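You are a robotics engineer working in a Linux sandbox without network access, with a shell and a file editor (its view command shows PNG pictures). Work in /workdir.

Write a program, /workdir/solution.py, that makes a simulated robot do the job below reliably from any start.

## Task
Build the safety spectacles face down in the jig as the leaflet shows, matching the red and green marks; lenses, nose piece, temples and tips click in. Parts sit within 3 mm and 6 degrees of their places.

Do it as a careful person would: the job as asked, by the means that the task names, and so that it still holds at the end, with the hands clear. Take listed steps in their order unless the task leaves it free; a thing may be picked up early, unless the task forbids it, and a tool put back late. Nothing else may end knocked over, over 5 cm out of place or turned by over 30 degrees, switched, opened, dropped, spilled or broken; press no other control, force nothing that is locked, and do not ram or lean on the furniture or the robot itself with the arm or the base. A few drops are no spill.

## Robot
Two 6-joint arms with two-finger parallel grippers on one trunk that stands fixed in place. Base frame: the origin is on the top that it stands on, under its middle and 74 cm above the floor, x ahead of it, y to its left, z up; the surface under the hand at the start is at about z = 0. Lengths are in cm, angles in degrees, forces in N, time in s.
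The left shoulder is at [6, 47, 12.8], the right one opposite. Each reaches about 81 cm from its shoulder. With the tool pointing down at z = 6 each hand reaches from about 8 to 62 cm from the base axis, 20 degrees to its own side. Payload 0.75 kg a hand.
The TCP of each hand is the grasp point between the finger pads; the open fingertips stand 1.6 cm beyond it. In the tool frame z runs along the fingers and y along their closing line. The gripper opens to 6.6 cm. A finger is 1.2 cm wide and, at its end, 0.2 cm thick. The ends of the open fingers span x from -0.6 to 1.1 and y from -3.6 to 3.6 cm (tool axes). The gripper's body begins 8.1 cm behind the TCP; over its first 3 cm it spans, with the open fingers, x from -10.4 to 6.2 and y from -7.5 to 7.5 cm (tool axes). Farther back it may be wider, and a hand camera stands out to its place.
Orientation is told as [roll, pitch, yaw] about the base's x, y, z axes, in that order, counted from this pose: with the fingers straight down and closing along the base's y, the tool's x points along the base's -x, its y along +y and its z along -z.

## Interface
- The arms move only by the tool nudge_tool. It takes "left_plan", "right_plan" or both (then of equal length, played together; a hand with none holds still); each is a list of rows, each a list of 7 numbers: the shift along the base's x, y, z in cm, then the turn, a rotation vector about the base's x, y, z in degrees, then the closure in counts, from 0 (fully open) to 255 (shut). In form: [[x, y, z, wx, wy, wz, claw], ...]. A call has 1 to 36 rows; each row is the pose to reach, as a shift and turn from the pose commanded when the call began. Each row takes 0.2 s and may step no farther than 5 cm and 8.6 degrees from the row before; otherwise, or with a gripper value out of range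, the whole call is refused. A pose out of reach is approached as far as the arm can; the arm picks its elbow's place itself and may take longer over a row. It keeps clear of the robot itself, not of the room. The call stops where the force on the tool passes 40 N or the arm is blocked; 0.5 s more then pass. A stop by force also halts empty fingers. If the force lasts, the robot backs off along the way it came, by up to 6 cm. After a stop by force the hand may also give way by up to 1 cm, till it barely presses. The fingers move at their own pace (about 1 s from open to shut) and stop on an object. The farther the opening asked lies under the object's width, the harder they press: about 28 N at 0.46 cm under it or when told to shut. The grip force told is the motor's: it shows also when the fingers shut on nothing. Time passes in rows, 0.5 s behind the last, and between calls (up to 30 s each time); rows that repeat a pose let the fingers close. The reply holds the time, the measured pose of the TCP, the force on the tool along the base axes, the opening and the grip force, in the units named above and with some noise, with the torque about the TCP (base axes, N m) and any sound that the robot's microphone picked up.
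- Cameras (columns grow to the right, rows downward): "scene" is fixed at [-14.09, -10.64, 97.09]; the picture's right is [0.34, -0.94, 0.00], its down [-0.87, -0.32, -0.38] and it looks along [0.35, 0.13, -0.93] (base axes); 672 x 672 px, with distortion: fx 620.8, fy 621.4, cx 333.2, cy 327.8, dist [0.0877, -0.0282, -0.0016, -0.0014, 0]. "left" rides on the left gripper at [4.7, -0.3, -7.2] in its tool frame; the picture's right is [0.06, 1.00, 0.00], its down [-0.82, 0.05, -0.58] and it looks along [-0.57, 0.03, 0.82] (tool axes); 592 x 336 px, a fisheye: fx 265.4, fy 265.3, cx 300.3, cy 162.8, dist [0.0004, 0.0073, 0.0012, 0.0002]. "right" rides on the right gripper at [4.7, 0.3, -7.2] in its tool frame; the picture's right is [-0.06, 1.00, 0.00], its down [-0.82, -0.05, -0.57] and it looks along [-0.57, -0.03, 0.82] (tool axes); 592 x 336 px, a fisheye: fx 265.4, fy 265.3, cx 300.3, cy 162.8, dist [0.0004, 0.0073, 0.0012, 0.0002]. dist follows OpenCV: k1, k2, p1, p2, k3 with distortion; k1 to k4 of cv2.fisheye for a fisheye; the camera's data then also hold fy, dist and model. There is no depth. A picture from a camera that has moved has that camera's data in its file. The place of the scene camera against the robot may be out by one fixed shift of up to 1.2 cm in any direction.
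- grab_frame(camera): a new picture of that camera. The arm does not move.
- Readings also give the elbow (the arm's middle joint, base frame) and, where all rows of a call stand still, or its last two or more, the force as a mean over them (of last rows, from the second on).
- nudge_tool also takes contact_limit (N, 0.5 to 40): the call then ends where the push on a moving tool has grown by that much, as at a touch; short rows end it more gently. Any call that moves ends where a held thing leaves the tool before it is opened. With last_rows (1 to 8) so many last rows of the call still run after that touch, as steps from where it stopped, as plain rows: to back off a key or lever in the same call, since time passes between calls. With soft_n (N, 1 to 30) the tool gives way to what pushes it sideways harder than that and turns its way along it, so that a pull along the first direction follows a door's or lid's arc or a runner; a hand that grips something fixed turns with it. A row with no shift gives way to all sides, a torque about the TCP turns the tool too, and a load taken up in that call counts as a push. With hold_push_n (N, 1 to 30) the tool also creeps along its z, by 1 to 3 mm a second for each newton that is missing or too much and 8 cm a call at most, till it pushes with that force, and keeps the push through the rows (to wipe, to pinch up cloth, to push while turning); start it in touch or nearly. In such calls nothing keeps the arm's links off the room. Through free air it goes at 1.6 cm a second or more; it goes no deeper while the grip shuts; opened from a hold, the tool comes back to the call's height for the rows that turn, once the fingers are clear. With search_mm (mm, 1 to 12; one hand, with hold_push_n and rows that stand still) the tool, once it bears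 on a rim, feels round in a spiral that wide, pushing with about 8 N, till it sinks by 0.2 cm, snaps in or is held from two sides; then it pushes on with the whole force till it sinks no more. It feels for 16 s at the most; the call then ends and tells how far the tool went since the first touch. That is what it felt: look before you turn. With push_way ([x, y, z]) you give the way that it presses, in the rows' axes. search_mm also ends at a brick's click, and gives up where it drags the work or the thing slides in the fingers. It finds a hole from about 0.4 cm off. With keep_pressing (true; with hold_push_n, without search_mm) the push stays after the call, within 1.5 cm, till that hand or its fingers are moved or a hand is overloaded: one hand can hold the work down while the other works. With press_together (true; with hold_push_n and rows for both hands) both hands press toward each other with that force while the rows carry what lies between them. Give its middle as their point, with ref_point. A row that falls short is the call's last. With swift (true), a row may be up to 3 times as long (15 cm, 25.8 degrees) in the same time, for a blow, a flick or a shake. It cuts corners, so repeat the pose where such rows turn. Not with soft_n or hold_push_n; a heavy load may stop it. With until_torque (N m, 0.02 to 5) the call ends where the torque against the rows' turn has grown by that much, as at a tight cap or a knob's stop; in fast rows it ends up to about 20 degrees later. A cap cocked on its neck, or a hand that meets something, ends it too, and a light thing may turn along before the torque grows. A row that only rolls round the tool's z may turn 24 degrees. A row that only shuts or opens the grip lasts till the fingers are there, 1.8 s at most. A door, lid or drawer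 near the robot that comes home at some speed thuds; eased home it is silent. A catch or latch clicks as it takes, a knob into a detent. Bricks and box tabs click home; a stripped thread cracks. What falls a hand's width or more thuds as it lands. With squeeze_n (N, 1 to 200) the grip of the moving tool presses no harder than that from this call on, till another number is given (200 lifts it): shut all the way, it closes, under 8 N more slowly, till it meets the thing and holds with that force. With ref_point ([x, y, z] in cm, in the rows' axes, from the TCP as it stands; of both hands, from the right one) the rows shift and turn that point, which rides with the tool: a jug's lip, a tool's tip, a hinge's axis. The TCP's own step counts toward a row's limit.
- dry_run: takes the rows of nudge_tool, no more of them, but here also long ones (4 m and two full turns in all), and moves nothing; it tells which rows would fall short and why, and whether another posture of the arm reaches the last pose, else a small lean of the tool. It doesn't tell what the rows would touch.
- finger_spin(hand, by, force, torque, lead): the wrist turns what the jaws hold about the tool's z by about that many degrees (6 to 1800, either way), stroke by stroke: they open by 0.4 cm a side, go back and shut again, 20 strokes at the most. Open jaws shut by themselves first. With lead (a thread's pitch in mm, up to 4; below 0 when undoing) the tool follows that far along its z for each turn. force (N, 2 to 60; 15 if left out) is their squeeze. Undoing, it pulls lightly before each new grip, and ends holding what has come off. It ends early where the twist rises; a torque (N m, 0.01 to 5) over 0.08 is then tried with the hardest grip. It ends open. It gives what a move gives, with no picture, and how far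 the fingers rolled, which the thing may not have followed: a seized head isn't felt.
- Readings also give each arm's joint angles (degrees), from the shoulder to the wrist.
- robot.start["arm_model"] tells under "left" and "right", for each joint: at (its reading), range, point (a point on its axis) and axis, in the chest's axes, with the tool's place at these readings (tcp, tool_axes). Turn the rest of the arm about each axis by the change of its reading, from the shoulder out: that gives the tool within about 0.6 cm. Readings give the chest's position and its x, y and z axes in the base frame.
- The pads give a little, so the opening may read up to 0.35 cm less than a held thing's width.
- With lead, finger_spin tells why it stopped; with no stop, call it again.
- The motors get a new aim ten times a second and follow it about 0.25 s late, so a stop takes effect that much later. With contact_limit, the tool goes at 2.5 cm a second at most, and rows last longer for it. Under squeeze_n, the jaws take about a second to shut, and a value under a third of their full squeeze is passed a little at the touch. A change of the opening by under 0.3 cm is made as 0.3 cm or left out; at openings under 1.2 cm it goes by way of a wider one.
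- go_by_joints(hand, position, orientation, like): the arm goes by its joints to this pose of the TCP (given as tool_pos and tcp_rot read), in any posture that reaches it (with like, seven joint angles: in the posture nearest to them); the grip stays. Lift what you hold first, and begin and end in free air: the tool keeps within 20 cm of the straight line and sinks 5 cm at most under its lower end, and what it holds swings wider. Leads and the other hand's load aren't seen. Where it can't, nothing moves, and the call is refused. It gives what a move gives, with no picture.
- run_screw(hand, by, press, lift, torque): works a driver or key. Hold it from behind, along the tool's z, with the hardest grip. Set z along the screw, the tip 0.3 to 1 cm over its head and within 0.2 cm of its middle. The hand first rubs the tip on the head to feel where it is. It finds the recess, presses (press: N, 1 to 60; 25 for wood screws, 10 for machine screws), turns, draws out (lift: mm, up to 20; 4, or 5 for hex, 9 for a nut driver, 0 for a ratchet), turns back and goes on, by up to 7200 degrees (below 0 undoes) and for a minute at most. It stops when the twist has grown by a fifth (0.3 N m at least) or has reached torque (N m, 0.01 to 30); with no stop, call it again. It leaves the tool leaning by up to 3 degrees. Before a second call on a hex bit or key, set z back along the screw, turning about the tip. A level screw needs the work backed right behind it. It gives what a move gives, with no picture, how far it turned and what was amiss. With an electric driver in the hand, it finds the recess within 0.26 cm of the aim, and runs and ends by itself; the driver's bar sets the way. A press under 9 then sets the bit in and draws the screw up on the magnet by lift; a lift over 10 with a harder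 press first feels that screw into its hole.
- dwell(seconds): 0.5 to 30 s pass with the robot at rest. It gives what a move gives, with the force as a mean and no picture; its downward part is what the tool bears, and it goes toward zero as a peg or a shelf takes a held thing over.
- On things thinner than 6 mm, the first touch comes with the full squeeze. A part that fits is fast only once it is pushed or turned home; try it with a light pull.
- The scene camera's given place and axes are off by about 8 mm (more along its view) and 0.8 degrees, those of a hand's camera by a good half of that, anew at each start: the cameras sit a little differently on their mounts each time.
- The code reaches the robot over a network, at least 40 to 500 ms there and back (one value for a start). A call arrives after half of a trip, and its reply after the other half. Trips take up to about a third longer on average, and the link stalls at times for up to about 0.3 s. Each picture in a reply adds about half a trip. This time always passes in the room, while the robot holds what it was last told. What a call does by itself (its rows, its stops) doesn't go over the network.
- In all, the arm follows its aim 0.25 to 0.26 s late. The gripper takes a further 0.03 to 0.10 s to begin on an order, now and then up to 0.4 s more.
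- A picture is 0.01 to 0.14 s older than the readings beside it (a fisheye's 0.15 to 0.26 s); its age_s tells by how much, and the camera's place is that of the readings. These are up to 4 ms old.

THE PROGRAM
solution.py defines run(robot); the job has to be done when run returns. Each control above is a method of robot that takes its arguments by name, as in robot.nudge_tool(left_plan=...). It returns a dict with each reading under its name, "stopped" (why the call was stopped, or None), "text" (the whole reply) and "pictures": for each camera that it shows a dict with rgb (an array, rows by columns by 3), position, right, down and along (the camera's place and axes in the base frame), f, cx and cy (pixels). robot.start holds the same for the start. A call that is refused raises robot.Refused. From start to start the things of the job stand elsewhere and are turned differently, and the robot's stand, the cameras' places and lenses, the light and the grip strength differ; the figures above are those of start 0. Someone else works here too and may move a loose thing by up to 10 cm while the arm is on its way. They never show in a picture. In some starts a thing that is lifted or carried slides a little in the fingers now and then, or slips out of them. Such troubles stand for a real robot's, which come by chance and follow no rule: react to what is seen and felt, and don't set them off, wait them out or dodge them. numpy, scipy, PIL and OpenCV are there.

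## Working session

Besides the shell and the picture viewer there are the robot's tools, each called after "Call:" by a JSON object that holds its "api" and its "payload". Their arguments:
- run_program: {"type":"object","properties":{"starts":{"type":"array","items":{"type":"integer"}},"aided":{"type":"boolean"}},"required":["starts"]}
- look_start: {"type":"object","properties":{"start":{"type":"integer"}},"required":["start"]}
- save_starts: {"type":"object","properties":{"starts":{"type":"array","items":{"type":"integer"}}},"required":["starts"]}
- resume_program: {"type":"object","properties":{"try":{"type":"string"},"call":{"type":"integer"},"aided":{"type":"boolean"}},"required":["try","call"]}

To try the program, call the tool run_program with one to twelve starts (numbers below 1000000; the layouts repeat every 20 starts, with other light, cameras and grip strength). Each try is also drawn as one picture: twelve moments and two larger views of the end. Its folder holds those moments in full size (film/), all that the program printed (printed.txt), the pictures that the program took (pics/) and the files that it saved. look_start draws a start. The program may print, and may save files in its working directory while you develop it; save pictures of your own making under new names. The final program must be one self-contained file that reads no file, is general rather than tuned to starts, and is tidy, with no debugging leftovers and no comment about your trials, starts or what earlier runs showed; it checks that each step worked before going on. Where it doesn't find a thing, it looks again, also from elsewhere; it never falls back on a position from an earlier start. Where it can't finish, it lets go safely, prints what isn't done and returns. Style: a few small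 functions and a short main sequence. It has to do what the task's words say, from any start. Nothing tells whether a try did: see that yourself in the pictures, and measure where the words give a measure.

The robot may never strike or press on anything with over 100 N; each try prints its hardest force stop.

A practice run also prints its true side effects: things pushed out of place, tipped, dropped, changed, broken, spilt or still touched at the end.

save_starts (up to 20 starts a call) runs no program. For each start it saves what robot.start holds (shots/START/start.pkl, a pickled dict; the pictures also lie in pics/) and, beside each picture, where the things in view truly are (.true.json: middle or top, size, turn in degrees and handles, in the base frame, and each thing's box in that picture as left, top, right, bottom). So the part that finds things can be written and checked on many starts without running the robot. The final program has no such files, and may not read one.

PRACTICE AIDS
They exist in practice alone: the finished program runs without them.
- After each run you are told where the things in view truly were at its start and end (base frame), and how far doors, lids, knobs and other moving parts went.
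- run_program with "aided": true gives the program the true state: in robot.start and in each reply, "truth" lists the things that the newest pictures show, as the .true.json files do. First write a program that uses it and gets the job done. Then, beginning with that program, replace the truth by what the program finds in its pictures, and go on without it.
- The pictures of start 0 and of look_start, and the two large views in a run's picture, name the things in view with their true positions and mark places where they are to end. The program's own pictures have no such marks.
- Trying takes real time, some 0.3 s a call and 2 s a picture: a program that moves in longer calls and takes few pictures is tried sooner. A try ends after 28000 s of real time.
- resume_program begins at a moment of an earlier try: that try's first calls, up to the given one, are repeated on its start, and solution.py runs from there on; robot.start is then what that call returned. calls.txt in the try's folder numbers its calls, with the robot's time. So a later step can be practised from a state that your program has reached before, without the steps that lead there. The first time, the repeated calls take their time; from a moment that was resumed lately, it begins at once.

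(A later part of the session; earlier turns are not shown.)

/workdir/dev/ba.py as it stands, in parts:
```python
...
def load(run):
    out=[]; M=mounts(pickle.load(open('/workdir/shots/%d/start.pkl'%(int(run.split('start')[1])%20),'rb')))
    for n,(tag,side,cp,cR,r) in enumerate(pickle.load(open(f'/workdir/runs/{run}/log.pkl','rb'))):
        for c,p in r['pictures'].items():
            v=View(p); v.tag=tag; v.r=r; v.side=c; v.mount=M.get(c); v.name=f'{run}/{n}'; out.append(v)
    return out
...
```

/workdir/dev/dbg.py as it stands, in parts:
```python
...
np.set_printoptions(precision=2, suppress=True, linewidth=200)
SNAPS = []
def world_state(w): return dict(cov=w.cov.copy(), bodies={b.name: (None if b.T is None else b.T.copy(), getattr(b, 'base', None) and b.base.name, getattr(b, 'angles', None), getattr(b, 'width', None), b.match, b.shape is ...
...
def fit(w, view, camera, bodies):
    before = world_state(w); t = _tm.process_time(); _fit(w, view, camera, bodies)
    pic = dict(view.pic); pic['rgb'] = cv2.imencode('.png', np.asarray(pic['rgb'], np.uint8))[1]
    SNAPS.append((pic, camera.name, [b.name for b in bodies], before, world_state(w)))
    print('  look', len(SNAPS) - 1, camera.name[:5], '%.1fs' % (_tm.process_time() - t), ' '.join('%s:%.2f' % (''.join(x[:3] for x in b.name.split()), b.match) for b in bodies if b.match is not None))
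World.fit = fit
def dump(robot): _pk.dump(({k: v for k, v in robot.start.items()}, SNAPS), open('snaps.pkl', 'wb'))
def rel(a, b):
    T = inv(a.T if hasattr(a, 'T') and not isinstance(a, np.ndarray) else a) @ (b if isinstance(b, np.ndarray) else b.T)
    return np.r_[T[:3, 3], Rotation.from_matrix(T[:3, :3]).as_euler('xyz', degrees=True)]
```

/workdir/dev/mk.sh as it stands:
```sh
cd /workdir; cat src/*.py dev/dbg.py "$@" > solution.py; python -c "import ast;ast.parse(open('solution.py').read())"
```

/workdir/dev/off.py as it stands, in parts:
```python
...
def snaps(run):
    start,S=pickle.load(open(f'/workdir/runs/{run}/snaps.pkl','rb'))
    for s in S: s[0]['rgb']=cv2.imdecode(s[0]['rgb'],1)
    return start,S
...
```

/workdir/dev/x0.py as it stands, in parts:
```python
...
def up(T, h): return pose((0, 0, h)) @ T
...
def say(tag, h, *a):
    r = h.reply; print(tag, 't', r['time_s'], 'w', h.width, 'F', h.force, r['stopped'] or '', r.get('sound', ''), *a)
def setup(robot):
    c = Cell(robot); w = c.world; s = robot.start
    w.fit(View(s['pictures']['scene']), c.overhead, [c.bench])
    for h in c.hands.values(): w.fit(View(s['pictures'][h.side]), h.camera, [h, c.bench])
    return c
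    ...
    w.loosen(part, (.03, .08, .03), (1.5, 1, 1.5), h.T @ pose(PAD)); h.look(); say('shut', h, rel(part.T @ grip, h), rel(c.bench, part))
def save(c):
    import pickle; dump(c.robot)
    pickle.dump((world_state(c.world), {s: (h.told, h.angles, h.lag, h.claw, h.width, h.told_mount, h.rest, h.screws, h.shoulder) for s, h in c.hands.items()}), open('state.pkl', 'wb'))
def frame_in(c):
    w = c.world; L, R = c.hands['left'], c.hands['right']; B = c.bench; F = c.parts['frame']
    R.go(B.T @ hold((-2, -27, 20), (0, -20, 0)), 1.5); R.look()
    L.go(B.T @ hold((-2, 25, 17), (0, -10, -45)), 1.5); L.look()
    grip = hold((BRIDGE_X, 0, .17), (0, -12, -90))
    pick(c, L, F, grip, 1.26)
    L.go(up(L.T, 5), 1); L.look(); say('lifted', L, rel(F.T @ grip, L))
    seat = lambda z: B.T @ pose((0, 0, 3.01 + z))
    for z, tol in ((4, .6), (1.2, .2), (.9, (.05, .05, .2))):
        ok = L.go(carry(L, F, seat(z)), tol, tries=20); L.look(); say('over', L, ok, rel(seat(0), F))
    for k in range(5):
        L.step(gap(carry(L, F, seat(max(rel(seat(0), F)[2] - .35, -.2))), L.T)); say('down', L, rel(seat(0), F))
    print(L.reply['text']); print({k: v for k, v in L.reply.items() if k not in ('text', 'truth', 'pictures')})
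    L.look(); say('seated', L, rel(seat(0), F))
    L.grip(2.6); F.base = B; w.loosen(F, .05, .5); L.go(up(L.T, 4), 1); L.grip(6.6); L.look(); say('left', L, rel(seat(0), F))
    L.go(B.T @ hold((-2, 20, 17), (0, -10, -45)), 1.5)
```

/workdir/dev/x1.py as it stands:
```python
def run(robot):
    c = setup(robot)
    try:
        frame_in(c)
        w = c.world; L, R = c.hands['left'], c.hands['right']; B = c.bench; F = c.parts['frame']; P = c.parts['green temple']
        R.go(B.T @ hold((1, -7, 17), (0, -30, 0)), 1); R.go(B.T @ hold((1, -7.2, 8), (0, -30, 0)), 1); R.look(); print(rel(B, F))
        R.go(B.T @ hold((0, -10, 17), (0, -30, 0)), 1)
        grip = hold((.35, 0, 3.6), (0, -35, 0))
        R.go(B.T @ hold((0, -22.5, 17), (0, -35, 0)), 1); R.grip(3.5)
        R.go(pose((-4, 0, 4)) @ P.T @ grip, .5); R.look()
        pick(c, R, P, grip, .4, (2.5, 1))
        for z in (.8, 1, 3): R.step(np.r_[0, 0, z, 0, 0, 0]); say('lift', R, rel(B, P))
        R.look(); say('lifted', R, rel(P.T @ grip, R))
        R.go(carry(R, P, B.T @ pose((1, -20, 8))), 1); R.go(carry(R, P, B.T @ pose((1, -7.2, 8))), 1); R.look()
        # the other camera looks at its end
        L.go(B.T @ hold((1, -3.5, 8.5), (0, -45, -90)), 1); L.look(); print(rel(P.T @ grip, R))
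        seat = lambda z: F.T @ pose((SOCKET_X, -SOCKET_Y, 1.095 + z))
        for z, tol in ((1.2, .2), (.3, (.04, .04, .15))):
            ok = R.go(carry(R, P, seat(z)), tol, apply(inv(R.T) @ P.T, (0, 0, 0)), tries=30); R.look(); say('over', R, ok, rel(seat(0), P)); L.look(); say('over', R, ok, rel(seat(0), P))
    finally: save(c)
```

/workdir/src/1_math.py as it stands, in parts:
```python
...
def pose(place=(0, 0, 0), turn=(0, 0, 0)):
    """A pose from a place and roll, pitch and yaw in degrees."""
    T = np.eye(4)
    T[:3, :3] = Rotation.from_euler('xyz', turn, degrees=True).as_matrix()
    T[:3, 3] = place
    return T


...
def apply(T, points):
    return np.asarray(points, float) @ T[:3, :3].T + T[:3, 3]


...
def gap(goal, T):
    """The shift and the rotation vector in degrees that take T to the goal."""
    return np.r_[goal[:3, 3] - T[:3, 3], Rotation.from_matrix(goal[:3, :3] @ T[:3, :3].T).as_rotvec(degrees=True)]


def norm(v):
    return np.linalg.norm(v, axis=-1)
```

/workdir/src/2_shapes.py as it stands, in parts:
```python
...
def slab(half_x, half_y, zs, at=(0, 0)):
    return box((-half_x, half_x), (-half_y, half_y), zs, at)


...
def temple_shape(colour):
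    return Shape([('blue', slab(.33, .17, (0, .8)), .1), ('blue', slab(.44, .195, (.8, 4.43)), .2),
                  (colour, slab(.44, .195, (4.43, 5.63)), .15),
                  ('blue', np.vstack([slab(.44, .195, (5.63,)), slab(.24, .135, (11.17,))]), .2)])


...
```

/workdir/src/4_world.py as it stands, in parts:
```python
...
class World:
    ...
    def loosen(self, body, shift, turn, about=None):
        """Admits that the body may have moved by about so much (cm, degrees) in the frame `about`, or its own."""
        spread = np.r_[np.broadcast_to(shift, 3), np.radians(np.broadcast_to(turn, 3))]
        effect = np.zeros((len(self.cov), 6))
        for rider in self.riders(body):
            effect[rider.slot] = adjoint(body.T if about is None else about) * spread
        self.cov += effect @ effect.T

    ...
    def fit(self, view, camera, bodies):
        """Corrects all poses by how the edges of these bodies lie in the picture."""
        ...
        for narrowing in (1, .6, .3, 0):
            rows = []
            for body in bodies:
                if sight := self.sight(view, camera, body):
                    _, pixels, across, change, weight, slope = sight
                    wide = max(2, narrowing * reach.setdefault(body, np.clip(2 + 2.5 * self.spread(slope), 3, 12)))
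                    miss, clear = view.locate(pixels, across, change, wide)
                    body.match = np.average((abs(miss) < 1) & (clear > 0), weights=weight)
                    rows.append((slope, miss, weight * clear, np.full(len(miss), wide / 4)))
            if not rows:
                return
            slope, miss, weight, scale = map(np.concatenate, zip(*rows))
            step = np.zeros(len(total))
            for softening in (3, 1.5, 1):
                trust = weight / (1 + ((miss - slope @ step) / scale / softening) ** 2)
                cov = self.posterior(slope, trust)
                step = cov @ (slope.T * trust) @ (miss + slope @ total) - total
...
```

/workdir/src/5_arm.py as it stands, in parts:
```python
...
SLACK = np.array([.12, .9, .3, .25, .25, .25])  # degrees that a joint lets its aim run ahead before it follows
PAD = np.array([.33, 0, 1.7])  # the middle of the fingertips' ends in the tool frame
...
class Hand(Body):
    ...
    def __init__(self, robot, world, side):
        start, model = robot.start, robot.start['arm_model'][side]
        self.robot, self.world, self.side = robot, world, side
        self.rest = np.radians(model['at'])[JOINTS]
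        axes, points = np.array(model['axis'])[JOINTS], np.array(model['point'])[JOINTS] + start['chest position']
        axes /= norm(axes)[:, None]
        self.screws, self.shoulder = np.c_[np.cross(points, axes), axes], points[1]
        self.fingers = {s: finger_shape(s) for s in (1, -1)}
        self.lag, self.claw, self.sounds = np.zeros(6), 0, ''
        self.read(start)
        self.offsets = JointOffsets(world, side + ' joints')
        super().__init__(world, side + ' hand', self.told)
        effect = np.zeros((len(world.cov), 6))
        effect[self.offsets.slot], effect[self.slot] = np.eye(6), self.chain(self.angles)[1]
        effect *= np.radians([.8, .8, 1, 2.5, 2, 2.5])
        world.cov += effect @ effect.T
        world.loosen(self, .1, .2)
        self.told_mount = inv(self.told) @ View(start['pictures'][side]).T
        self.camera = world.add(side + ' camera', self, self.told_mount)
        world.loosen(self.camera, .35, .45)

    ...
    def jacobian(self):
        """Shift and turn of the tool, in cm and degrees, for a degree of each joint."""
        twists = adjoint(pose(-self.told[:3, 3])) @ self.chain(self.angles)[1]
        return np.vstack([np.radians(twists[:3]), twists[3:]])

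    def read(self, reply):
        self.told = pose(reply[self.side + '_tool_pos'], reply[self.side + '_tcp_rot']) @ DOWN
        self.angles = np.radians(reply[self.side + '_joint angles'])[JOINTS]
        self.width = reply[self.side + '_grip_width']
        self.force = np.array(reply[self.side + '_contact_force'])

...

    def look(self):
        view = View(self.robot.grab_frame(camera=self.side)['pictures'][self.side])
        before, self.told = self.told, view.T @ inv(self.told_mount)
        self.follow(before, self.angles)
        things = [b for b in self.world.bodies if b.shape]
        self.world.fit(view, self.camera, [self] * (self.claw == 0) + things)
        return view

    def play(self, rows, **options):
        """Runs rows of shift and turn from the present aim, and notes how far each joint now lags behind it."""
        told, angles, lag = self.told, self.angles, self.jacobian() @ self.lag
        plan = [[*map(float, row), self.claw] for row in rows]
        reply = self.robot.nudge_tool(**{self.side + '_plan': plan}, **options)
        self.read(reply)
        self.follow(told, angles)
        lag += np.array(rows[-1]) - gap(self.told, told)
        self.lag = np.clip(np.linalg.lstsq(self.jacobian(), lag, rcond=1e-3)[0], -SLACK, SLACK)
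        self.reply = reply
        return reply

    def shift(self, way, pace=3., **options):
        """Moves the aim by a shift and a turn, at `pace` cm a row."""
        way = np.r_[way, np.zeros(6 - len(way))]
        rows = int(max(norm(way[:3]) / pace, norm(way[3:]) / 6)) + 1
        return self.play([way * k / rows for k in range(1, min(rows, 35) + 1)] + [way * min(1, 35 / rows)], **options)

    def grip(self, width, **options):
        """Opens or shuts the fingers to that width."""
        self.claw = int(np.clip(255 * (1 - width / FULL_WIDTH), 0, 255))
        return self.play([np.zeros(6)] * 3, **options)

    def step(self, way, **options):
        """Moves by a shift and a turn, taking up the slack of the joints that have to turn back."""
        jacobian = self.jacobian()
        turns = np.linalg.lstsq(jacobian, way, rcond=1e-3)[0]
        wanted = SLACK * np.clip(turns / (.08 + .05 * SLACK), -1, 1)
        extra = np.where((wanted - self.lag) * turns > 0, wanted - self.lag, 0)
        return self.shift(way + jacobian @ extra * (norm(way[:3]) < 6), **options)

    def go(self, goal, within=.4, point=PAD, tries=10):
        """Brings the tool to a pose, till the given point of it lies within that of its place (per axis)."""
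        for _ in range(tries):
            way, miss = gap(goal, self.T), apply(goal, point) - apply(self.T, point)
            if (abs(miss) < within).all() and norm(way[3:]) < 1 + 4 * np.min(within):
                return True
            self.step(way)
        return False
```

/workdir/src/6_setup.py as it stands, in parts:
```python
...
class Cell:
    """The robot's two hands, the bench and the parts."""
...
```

View /tmp/a.png

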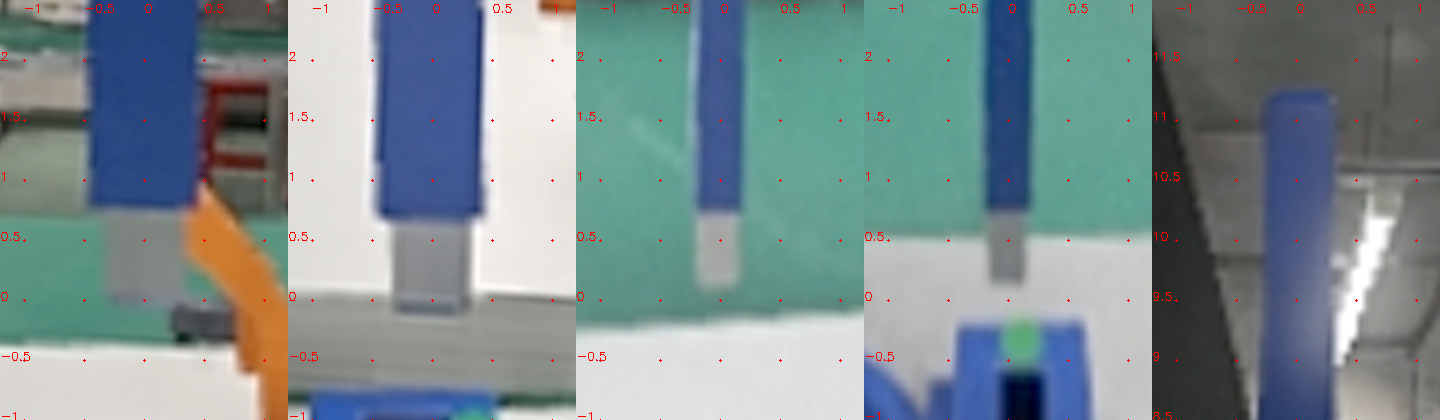

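```bash
cd /workdir; python - <<'EOF'
import re
def sub(f,a,b):
    s=open(f).read(); assert s.count(a)==1,(f,a,s.count(a)); open(f,'w').write(s.replace(a,b))
sub('src/2_shapes.py',"[('blue', slab(.33, .17, (0, .8)), .1),","[('pin', slab(.32, .15, (0, .8)), .1),")
sub('src/2_shapes.py',"slab(.24, .135, (11.17,))","slab(.27, .14, (11.2,))")
sub('src/4_world.py',"rows.append((slope, miss, weight * clear, np.full(len(miss), wide / 4)))",
"""belief = 1 if narrowing else np.clip((body.match - .4) / .3, 0, 1)
                    rows.append((slope, miss, weight * clear * belief, np.full(len(miss), wide / 4)))""")
s=open('src/4_world.py').read()
s=s.rstrip('\n')+'''

    def remember(self):
        return self.cov.copy(), [dict(vars(body)) for body in self.bodies]

    def recall(self, memory):
        self.cov = memory[0].copy()
        for body, state in zip(self.bodies, memory[1]):
            vars(body).update(state)

    def observe(self, view, camera, bodies, doubts):
        """Fits the picture. Where a body in doubt is not borne out, it tries again with that body loosened."""
        before = self.remember()
        self.fit(view, camera, bodies)
        for body, looseness in doubts:
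            if body.match is not None and body.match < .72:
                first, match = self.remember(), body.match
                self.recall(before)
                self.loosen(body, *looseness)
                loosened = self.remember()
                self.fit(view, camera, bodies)
                if (body.match or 0) > max(.65, match + .15):
                    before = loosened
                else:
                    self.recall(first)

'''
open('src/4_world.py','w').write(s)
sub('src/5_arm.py',"""    def look(self):
""","""    def look(self, *watched):
        \"\"\"Takes a picture; what the hand holds and the watched parts may turn out to have shifted.\"\"\"
""")
sub('src/5_arm.py',"""        self.world.fit(view, self.camera, [self] * (self.claw == 0) + things)
""","""        doubts = [(b, ((.25, .03, .25), (1, 7, 1), self.T @ pose(PAD))) for b in things if b.base is self]
        doubts += [(b, (.25, 2.5)) for b in watched]
        self.world.observe(view, self.camera, [self] * (self.claw == 0) + things, doubts)
""")
sub('src/5_arm.py',"""        lag += np.array(rows[-1]) - gap(self.told, told)
        self.lag = np.clip(np.linalg.lstsq(self.jacobian(), lag, rcond=1e-3)[0], -SLACK, SLACK)
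""","""        short = np.array(rows[-1]) - gap(self.told, told)
        self.lag = np.clip(np.linalg.lstsq(self.jacobian(), lag + short, rcond=1e-3)[0], -SLACK, SLACK)
        self.lead = self.lead + short
""")
sub('src/5_arm.py',"self.lag, self.claw, self.sounds = np.zeros(6), 0, ''","self.lag, self.lead, self.claw = np.zeros(6), np.zeros(6), 0")
sub('src/5_arm.py',"""        for _ in range(tries):
            way, miss = gap(goal, self.T), apply(goal, point) - apply(self.T, point)
            if (abs(miss) < within).all() and norm(way[3:]) < 1 + 4 * np.min(within):
                return True
            self.step(way)
        return False
""","""        for _ in range(tries):
            way, miss = gap(goal, self.T), apply(goal, point) - apply(self.T, point)
            if (abs(miss) < within).all() and norm(way[3:]) < 1 + 4 * np.min(within):
                self.lead = self.jacobian() @ self.lag
                return True
            self.step(way)
        return False

    def relax(self):
        \"\"\"Takes back what the aim has run ahead since the hand last stood free, so that it presses no more.\"\"\"
        self.shift(-self.lead)
""")
sub('dev/x0.py',"""    print(L.reply['text']); print({k: v for k, v in L.reply.items() if k not in ('text', 'truth', 'pictures')})
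""","""    print('lead', L.lead); L.relax(); say('relaxed', L, rel(seat(0), F))
""")
sub('dev/x0.py',"L.grip(2.6); F.base = B; w.loosen(F, .05, .5); L.go(up(L.T, 4), 1); L.grip(6.6); L.look();","F.base = B; L.grip(2.6); say('open', L, rel(F.T @ grip, L)); w.loosen(F, .05, .5); L.go(up(L.T, 4), 1); L.grip(6.6); L.look(F);")
sub('dev/x0.py',"r['stopped'] or '', r.get('sound', ''), *a)","r['stopped'] or '', {k: v for k, v in r.items() if not k.startswith(('left', 'right', 'chest', 'time', 'text', 'truth', 'pictures', 'stopped'))} or '', *a)")
s=open('dev/x0.py').read(); i=s.index('def save(c)'); j=s.index('def frame_in'); s=s[:i]+s[j:]; open('dev/x0.py','w').write(s)
sub('dev/x1.py',"finally: save(c)","    mark(c, 'hover')\n    finally: dump(robot)")
sub('dev/x1.py',"    c = setup(robot)","    robot = Counted(robot); c = setup(robot)")
sub('dev/x1.py',"        frame_in(c)\n","        frame_in(c); mark(c, 'frame')\n")
sub('dev/dbg.py',"def dump(robot): _pk.dump(({k: v for k, v in robot.start.items()}, SNAPS), open('snaps.pkl', 'wb'))",
'''MARKS = {}
class Counted:
    def __init__(s, robot, start=None, n=0): s.robot, s.n, s.Refused = robot, n, robot.Refused; s.start = start or robot.start
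    def __getattr__(s, k):
        def call(**kw):
            s.n += 1; return getattr(s.robot, k)(**kw)
        return call
def mark(c, name):
    extra = {b.name: {k: v for k, v in vars(b).items() if isinstance(v, (np.ndarray, int, float, str, bool, np.floating, np.integer)) and k != 'slot'} for b in c.world.bodies}
    MARKS[name] = (c.robot.n, world_state(c.world), extra); print('MARK', name, c.robot.n)
def dump(robot): _pk.dump((dict(robot.start), SNAPS), open('snaps.pkl', 'wb')); _pk.dump(MARKS, open('marks.pkl', 'wb'))
def resume(robot):
    import base64, zlib
    start, (n, st, extra) = _pk.loads(zlib.decompress(base64.b64decode(STATE)))
    c = Cell(Counted(robot, start, n)); D = {b.name: b for b in c.world.bodies}; c.world.cov = st['cov']
    for name, b in D.items():
        vars(b).update(extra[name]); b.base = D.get(st['bodies'][name][1])
    return c''')
open('dev/emb.py','w').write('''import sys,pickle,zlib,base64,numpy as np
run,name=sys.argv[1:3]
start=pickle.load(open(f'/workdir/runs/{run}/snaps.pkl','rb'))[0]; m=pickle.load(open(f'/workdir/runs/{run}/marks.pkl','rb'))[name]
for p in start['pictures'].values(): p['rgb']=np.zeros((8,8,3),np.uint8)
open('/workdir/dev/state.py','w').write('STATE = %r\\n'%base64.b64encode(zlib.compress(pickle.dumps((start,m)))))
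print('resume',run,'call',m[0])
''')
sub('dev/dbg.py',"print('  look',","VERBOSE and print('  look',")
sub('dev/dbg.py',"SNAPS = []","SNAPS = []; VERBOSE = True")
sub('dev/dbg.py',"for b in bodies if b.match is not None))","for b in bodies if b.match is not None and (b.match < .8 or b.name in ('bench', 'frame') or getattr(b.base, 'side', 0))))")
EOF
sh dev/mk.sh dev/x0.py dev/x1.py
```

```text
(no output)
```

Call:
{"api": "run_program", "payload": {"starts": [0], "aided": true}}

```text
start 0: the program ran to its end; ended at 101 s after 90 calls; force stops 0; side effects: sp temple green is still touched; picture: runs/010_start0/film.png
truly, at the start (base frame, cm): frame front middle [22.5, 27.0, 3.0], turned -90.0 degrees; side shield middle [22.1, -15.5, 3.2], turned -90.0 degrees; side shield middle [22.1, -20.5, 3.2], turned -90.0 degrees; red-dot lens middle [32.0, 32.0, 2.8], turned -90.0 degrees; red-band temple middle [31.0, -15.5, 6.2], turned -90.0 degrees; ear tip middle [29.9, -25.5, 4.0], turned -90.0 degrees; green-dot lens middle [32.2, 22.0, 2.8], turned -92.0 degrees; green-band temple middle [31.0, -20.5, 6.2], turned -90.0 degrees; ear tip middle [29.9, -30.5, 4.0], turned -90.0 degrees; nose piece middle [30.6, -38.3, 0.8], turned 94.0 degrees; leaflet middle [51.0, -10.6, 13.3], turned -93.0 degrees; steel test ball middle [44.0, 29.0, 1.2], turned -90.0 degrees
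truly, at the end (base frame, cm): frame front middle [25.9, 2.1, 3.6], turned -90.0 degrees; side shield middle [22.1, -15.5, 3.2], turned -90.0 degrees; side shield middle [22.1, -20.5, 3.2], turned -90.0 degrees; red-dot lens middle [32.0, 32.0, 2.8], turned -90.0 degrees; red-band temple middle [31.0, -15.5, 6.2], turned -90.0 degrees; ear tip middle [29.9, -25.5, 4.0], turned -90.0 degrees; green-dot lens middle [32.2, 22.0, 2.8], turned -92.0 degrees; green-band temple middle [26.9, -5.2, 10.2], turned -86.0 degrees; ear tip middle [29.9, -30.5, 4.0], turned -90.0 degrees; nose piece middle [30.6, -38.3, 0.8], turned 94.0 degrees; leaflet middle [51.0, -10.6, 13.3], turned -93.0 degrees; steel test ball middle [44.0, 29.0, 1.2], turned -90.0 degrees
4s ben:1.00 fra:0.94
over t 39.4 w 1.23 F [ 1.4 -2.6 -2.3]   True [-0.22  0.07  0.79  0.09 -0.11 -0.22]
down t 41.0 w 1.23 F [-1.1  0.1  1.5]   [ 0.11 -0.3   0.72 -0.91  0.11  0.17]
down t 42.0 w 1.23 F [ 2.9 -6.1  4.7]   [ 0.16 -0.05  0.43 -0.41 -0.16  0.02]
down t 43.0 w 1.23 F [ 2.6 -4.4  3.2]   [ 0.14 -0.02  0.3  -0.41 -0.16 -0.08]
down t 44.0 w 1.23 F [ 2.4 -2.7  6.4]   [ 0.12 -0.04  0.16 -0.41 -0.26 -0.08]
down t 45.1 w 1.23 F [ 3.7 -2.3 10.8]   [ 0.13 -0.07  0.01 -0.31 -0.25  0.02]
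lead [-0.73  0.36 -1.82  2.64  1.39  0.22]
relaxed t 46.1 w 1.23 F [ 2.5 -5.3 -1.8]   [ 0.13 -0.07  0.03 -0.41 -0.15 -0.  ]
  look 14 left  0.4s ben:0.99 fra:0.85
seated t 46.1 w 1.23 F [ 2.5 -5.3 -1.8]   [-0.05 -0.01  0.04 -0.25  0.15 -0.09]
open t 48.2 w 2.63 F [ 2.2 -3.3  0.5]   [-0.06  0.22  0.07 -0.21  3.32 -0.33]
  look 15 left  0.4s ben:1.00 fra:0.98
left t 52.3 w 6.61 F [ 3.7 -7.1  0.3]   [-0.07  0.03  0.03  0.41  0.07 -0.15]
MARK frame 48
  look 16 right 0.4s ben:0.97 fra:0.99 redshi:0.59 greshi:0.70
[-0.06  0.05  3.05  0.11  0.22 -0.14]
  look 17 right 0.2s ben:0.87 fra:0.91
  look 18 right 0.2s ben:0.89
  look 19 right 0.2s ben:0.89
at grip t 77.7 w 1.9 F [ 0.1  0.9 -2.7]   True [ 0.06  0.05 -0.02 -0.1   0.05 -0.21]
  look 20 right 0.2s ben:0.89
  look 21 right 0.4s ben:0.90 gretem:0.97
shut t 80.8 w 0.28 F [0.2 1.2 0.4]   [ 0.13  0.   -0.07 -2.05 -0.58 -3.01] [  5.02 -22.54   0.64  -0.02   1.08  -4.81]
lift t 82.3 w 0.28 F [ 0.5  0.2 -3. ]   [  5.03 -22.57   1.38  -0.13   1.19  -4.81]
lift t 83.3 w 0.28 F [ 0.3 -0.1 -2.7]   [  5.1  -22.61   2.36  -0.07   1.21  -4.78]
lift t 84.5 w 0.28 F [ 0.8  0.3 -3.7]   [  5.12 -22.52   5.36  -0.28   1.45  -4.87]
  look 22 right 0.2s ben:0.96 gretem:0.95
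lifted t 84.5 w 0.28 F [ 0.8  0.3 -3.7]   [ 0.12  0.   -0.06 -1.96 -0.21 -2.92]
  look 23 right 0.3s ben:0.98 fra:0.96 gretem:0.93
  look 24 left  0.4s ben:0.96 fra:0.98 gretem:0.86
[ 0.11  0.   -0.04 -2.13 -0.05 -3.2 ]
  look 25 right 0.4s ben:0.94 fra:0.99 gretem:0.91
over t 97.0 w 0.28 F [ 0.9  4.7 -1.3]   True [-0.03 -0.04  1.09 -0.    0.03  0.3 ]
  look 26 left  0.4s ben:0.95 fra:0.99 gretem:0.93
over t 97.0 w 0.28 F [ 0.9  4.7 -1.3]   True [-0.04 -0.04  1.09  0.01  0.01  0.49]
  look 27 right 0.4s ben:0.93 fra:0.99 gretem:0.91 greshi:0.63
over t 100.0 w 0.28 F [-1.6 -4.   2.2]   True [-0.03 -0.    0.45  0.4  -0.16  0.33]
  look 28 left  0.4s ben:0.93 fra:0.99 gretem:0.93
over t 100.0 w 0.28 F [-1.6 -4.   2.2]   True [-0.03 -0.    0.45  0.4  -0.15  0.4 ]
MARK hover 90
```

```bash
cd /workdir; ls -la . src dev runs; wc -l src/*.py dev/*.py
```

```text
.:
total 72
drwxr-xr-x  8 agent agent  4096 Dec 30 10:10 .
drwxr-xr-x 22 root  root   4096 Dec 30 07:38 ..
drwxr-xr-x  2 agent agent  4096 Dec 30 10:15 dev
drwxr-xr-x  2 agent agent  4096 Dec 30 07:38 pics
drwxr-xr-x 14 agent agent  4096 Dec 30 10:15 runs
drwxr-xr-x 22 agent agent  4096 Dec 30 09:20 shots
-rw-r--r--  1 agent agent 37819 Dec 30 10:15 solution.py
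drwxr-xr-x  2 agent agent  4096 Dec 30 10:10 src
drwxr-xr-x  3 agent agent  4096 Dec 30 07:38 start0

dev:
total 192
drwxr-xr-x 2 agent agent 4096 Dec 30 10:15 .
drwxr-xr-x 8 agent agent 4096 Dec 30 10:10 ..
-rw-r--r-- 1 agent agent 5558 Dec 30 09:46 E.pkl
-rw-r--r-- 1 agent agent 5558 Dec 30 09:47 E2.pkl
-rw-r--r-- 1 agent agent 5336 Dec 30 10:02 ba.py
-rw-r--r-- 1 agent agent 1889 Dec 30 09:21 base.py
-rw-r--r-- 1 agent agent 2088 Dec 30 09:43 cam.py
-rw-r--r-- 1 agent agent 2348 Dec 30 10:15 dbg.py
-rw-r--r-- 1 agent agent  483 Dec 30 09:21 e1.py
-rw-r--r-- 1 agent agent 1149 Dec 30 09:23 e2.py
-rw-r--r-- 1 agent agent 1281 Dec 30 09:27 e3.py
-rw-r--r-- 1 agent agent  857 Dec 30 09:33 e4.py
-rw-r--r-- 1 agent agent  787 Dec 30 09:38 e5.py
-rw-r--r-- 1 agent agent 1974 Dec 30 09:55 e6.py
-rw-r--r-- 1 agent agent 1482 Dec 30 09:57 e7.py
-rw-r--r-- 1 agent agent  415 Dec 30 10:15 emb.py
-rw-r--r-- 1 agent agent  888 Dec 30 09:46 g.pkl
-rw-r--r-- 1 agent agent  888 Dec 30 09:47 g2.pkl
-rw-r--r-- 1 agent agent 3196 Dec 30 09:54 g3.pkl
-rw-r--r-- 1 agent agent 2676 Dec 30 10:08 g4.pkl
-rw-r--r-- 1 agent agent 1146 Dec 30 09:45 geo.py
-rw-r--r-- 1 agent agent  979 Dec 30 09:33 kin.py
-rw-r--r-- 1 agent agent  118 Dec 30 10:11 mk.sh
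-rw-r--r-- 1 agent agent  565 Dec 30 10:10 o1.py
-rw-r--r-- 1 agent agent 1240 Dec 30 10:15 o2.py
-rw-r--r-- 1 agent agent 1538 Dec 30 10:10 off.py
-rw-r--r-- 1 agent agent  766 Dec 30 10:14 ov.py
-rw-r--r-- 1 agent agent 1293 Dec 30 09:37 plot.py
-rw-r--r-- 1 agent agent  508 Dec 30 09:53 reach.py
-rw-r--r-- 1 agent agent  844 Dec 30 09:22 sheet.py
-rw-r--r-- 1 agent agent  679 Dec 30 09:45 t1.py
-rw-r--r-- 1 agent agent  962 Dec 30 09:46 t2.py
-rw-r--r-- 1 agent agent  897 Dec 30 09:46 t3.py
-rw-r--r-- 1 agent agent 9614 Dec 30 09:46 vis.py
-rw-r--r-- 1 agent agent 2229 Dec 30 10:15 x0.py
-rw-r--r-- 1 agent agent 1397 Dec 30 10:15 x1.py
-rw-r--r-- 1 agent agent  643 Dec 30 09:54 z1.py
-rw-r--r-- 1 agent agent 2780 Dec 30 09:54 z2.py
-rw-r--r-- 1 agent agent  553 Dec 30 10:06 z3.py
-rw-r--r-- 1 agent agent  740 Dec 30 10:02 z4.py
-rw-r--r-- 1 agent agent 3120 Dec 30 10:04 z5.py
-rw-r--r-- 1 agent agent 1076 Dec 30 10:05 z6.py
-rw-r--r-- 1 agent agent 3354 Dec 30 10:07 z7.py

runs:
total 56
drwxr-xr-x 14 agent agent 4096 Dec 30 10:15 .
drwxr-xr-x  8 agent agent 4096 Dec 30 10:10 ..
drwxr-xr-x  4 agent agent 4096 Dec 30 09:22 002_start0
drwxr-xr-x  4 agent agent 4096 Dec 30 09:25 003_start0
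drwxr-xr-x  4 agent agent 4096 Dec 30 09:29 004_start0
drwxr-xr-x  4 agent agent 4096 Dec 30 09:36 005_start0
drwxr-xr-x  4 agent agent 4096 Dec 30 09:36 005_start20
drwxr-xr-x  4 agent agent 4096 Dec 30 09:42 006_start0
drwxr-xr-x  4 agent agent 4096 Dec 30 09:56 007_start0
drwxr-xr-x  4 agent agent 4096 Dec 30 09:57 007_start20
drwxr-xr-x  4 agent agent 4096 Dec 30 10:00 008_start0
drwxr-xr-x  4 agent agent 4096 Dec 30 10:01 008_start20
drwxr-xr-x  4 agent agent 4096 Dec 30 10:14 009_start0
drwxr-xr-x  4 agent agent 4096 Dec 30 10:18 010_start0

src:
total 52
drwxr-xr-x 2 agent agent 4096 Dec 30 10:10 .
drwxr-xr-x 8 agent agent 4096 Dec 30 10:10 ..
-rw-r--r-- 1 agent agent 1728 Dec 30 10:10 1_math.py
-rw-r--r-- 1 agent agent 8241 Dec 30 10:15 2_shapes.py
-rw-r--r-- 1 agent agent 5998 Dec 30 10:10 3_view.py
-rw-r--r-- 1 agent agent 7793 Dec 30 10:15 4_world.py
-rw-r--r-- 1 agent agent 6665 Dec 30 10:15 5_arm.py
-rw-r--r-- 1 agent agent 1420 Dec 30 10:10 6_setup.py
   56 src/1_math.py
  166 src/2_shapes.py
   99 src/3_view.py
  160 src/4_world.py
  135 src/5_arm.py
   26 src/6_setup.py
   87 dev/ba.py
   38 dev/base.py
   42 dev/cam.py
   36 dev/dbg.py
   13 dev/e1.py
   27 dev/e2.py
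   29 dev/e3.py
   17 dev/e4.py
   15 dev/e5.py
   37 dev/e6.py
   25 dev/e7.py
    6 dev/emb.py
   16 dev/geo.py
   21 dev/kin.py
   12 dev/o1.py
   16 dev/o2.py
   32 dev/off.py
   13 dev/ov.py
   20 dev/plot.py
    6 dev/reach.py
   17 dev/sheet.py
   13 dev/t1.py
   17 dev/t2.py
   12 dev/t3.py
  136 dev/vis.py
   36 dev/x0.py
   21 dev/x1.py
    9 dev/z1.py
   35 dev/z2.py
   10 dev/z3.py
   11 dev/z4.py
   50 dev/z5.py
   16 dev/z6.py
   42 dev/z7.py
 1575 total
```

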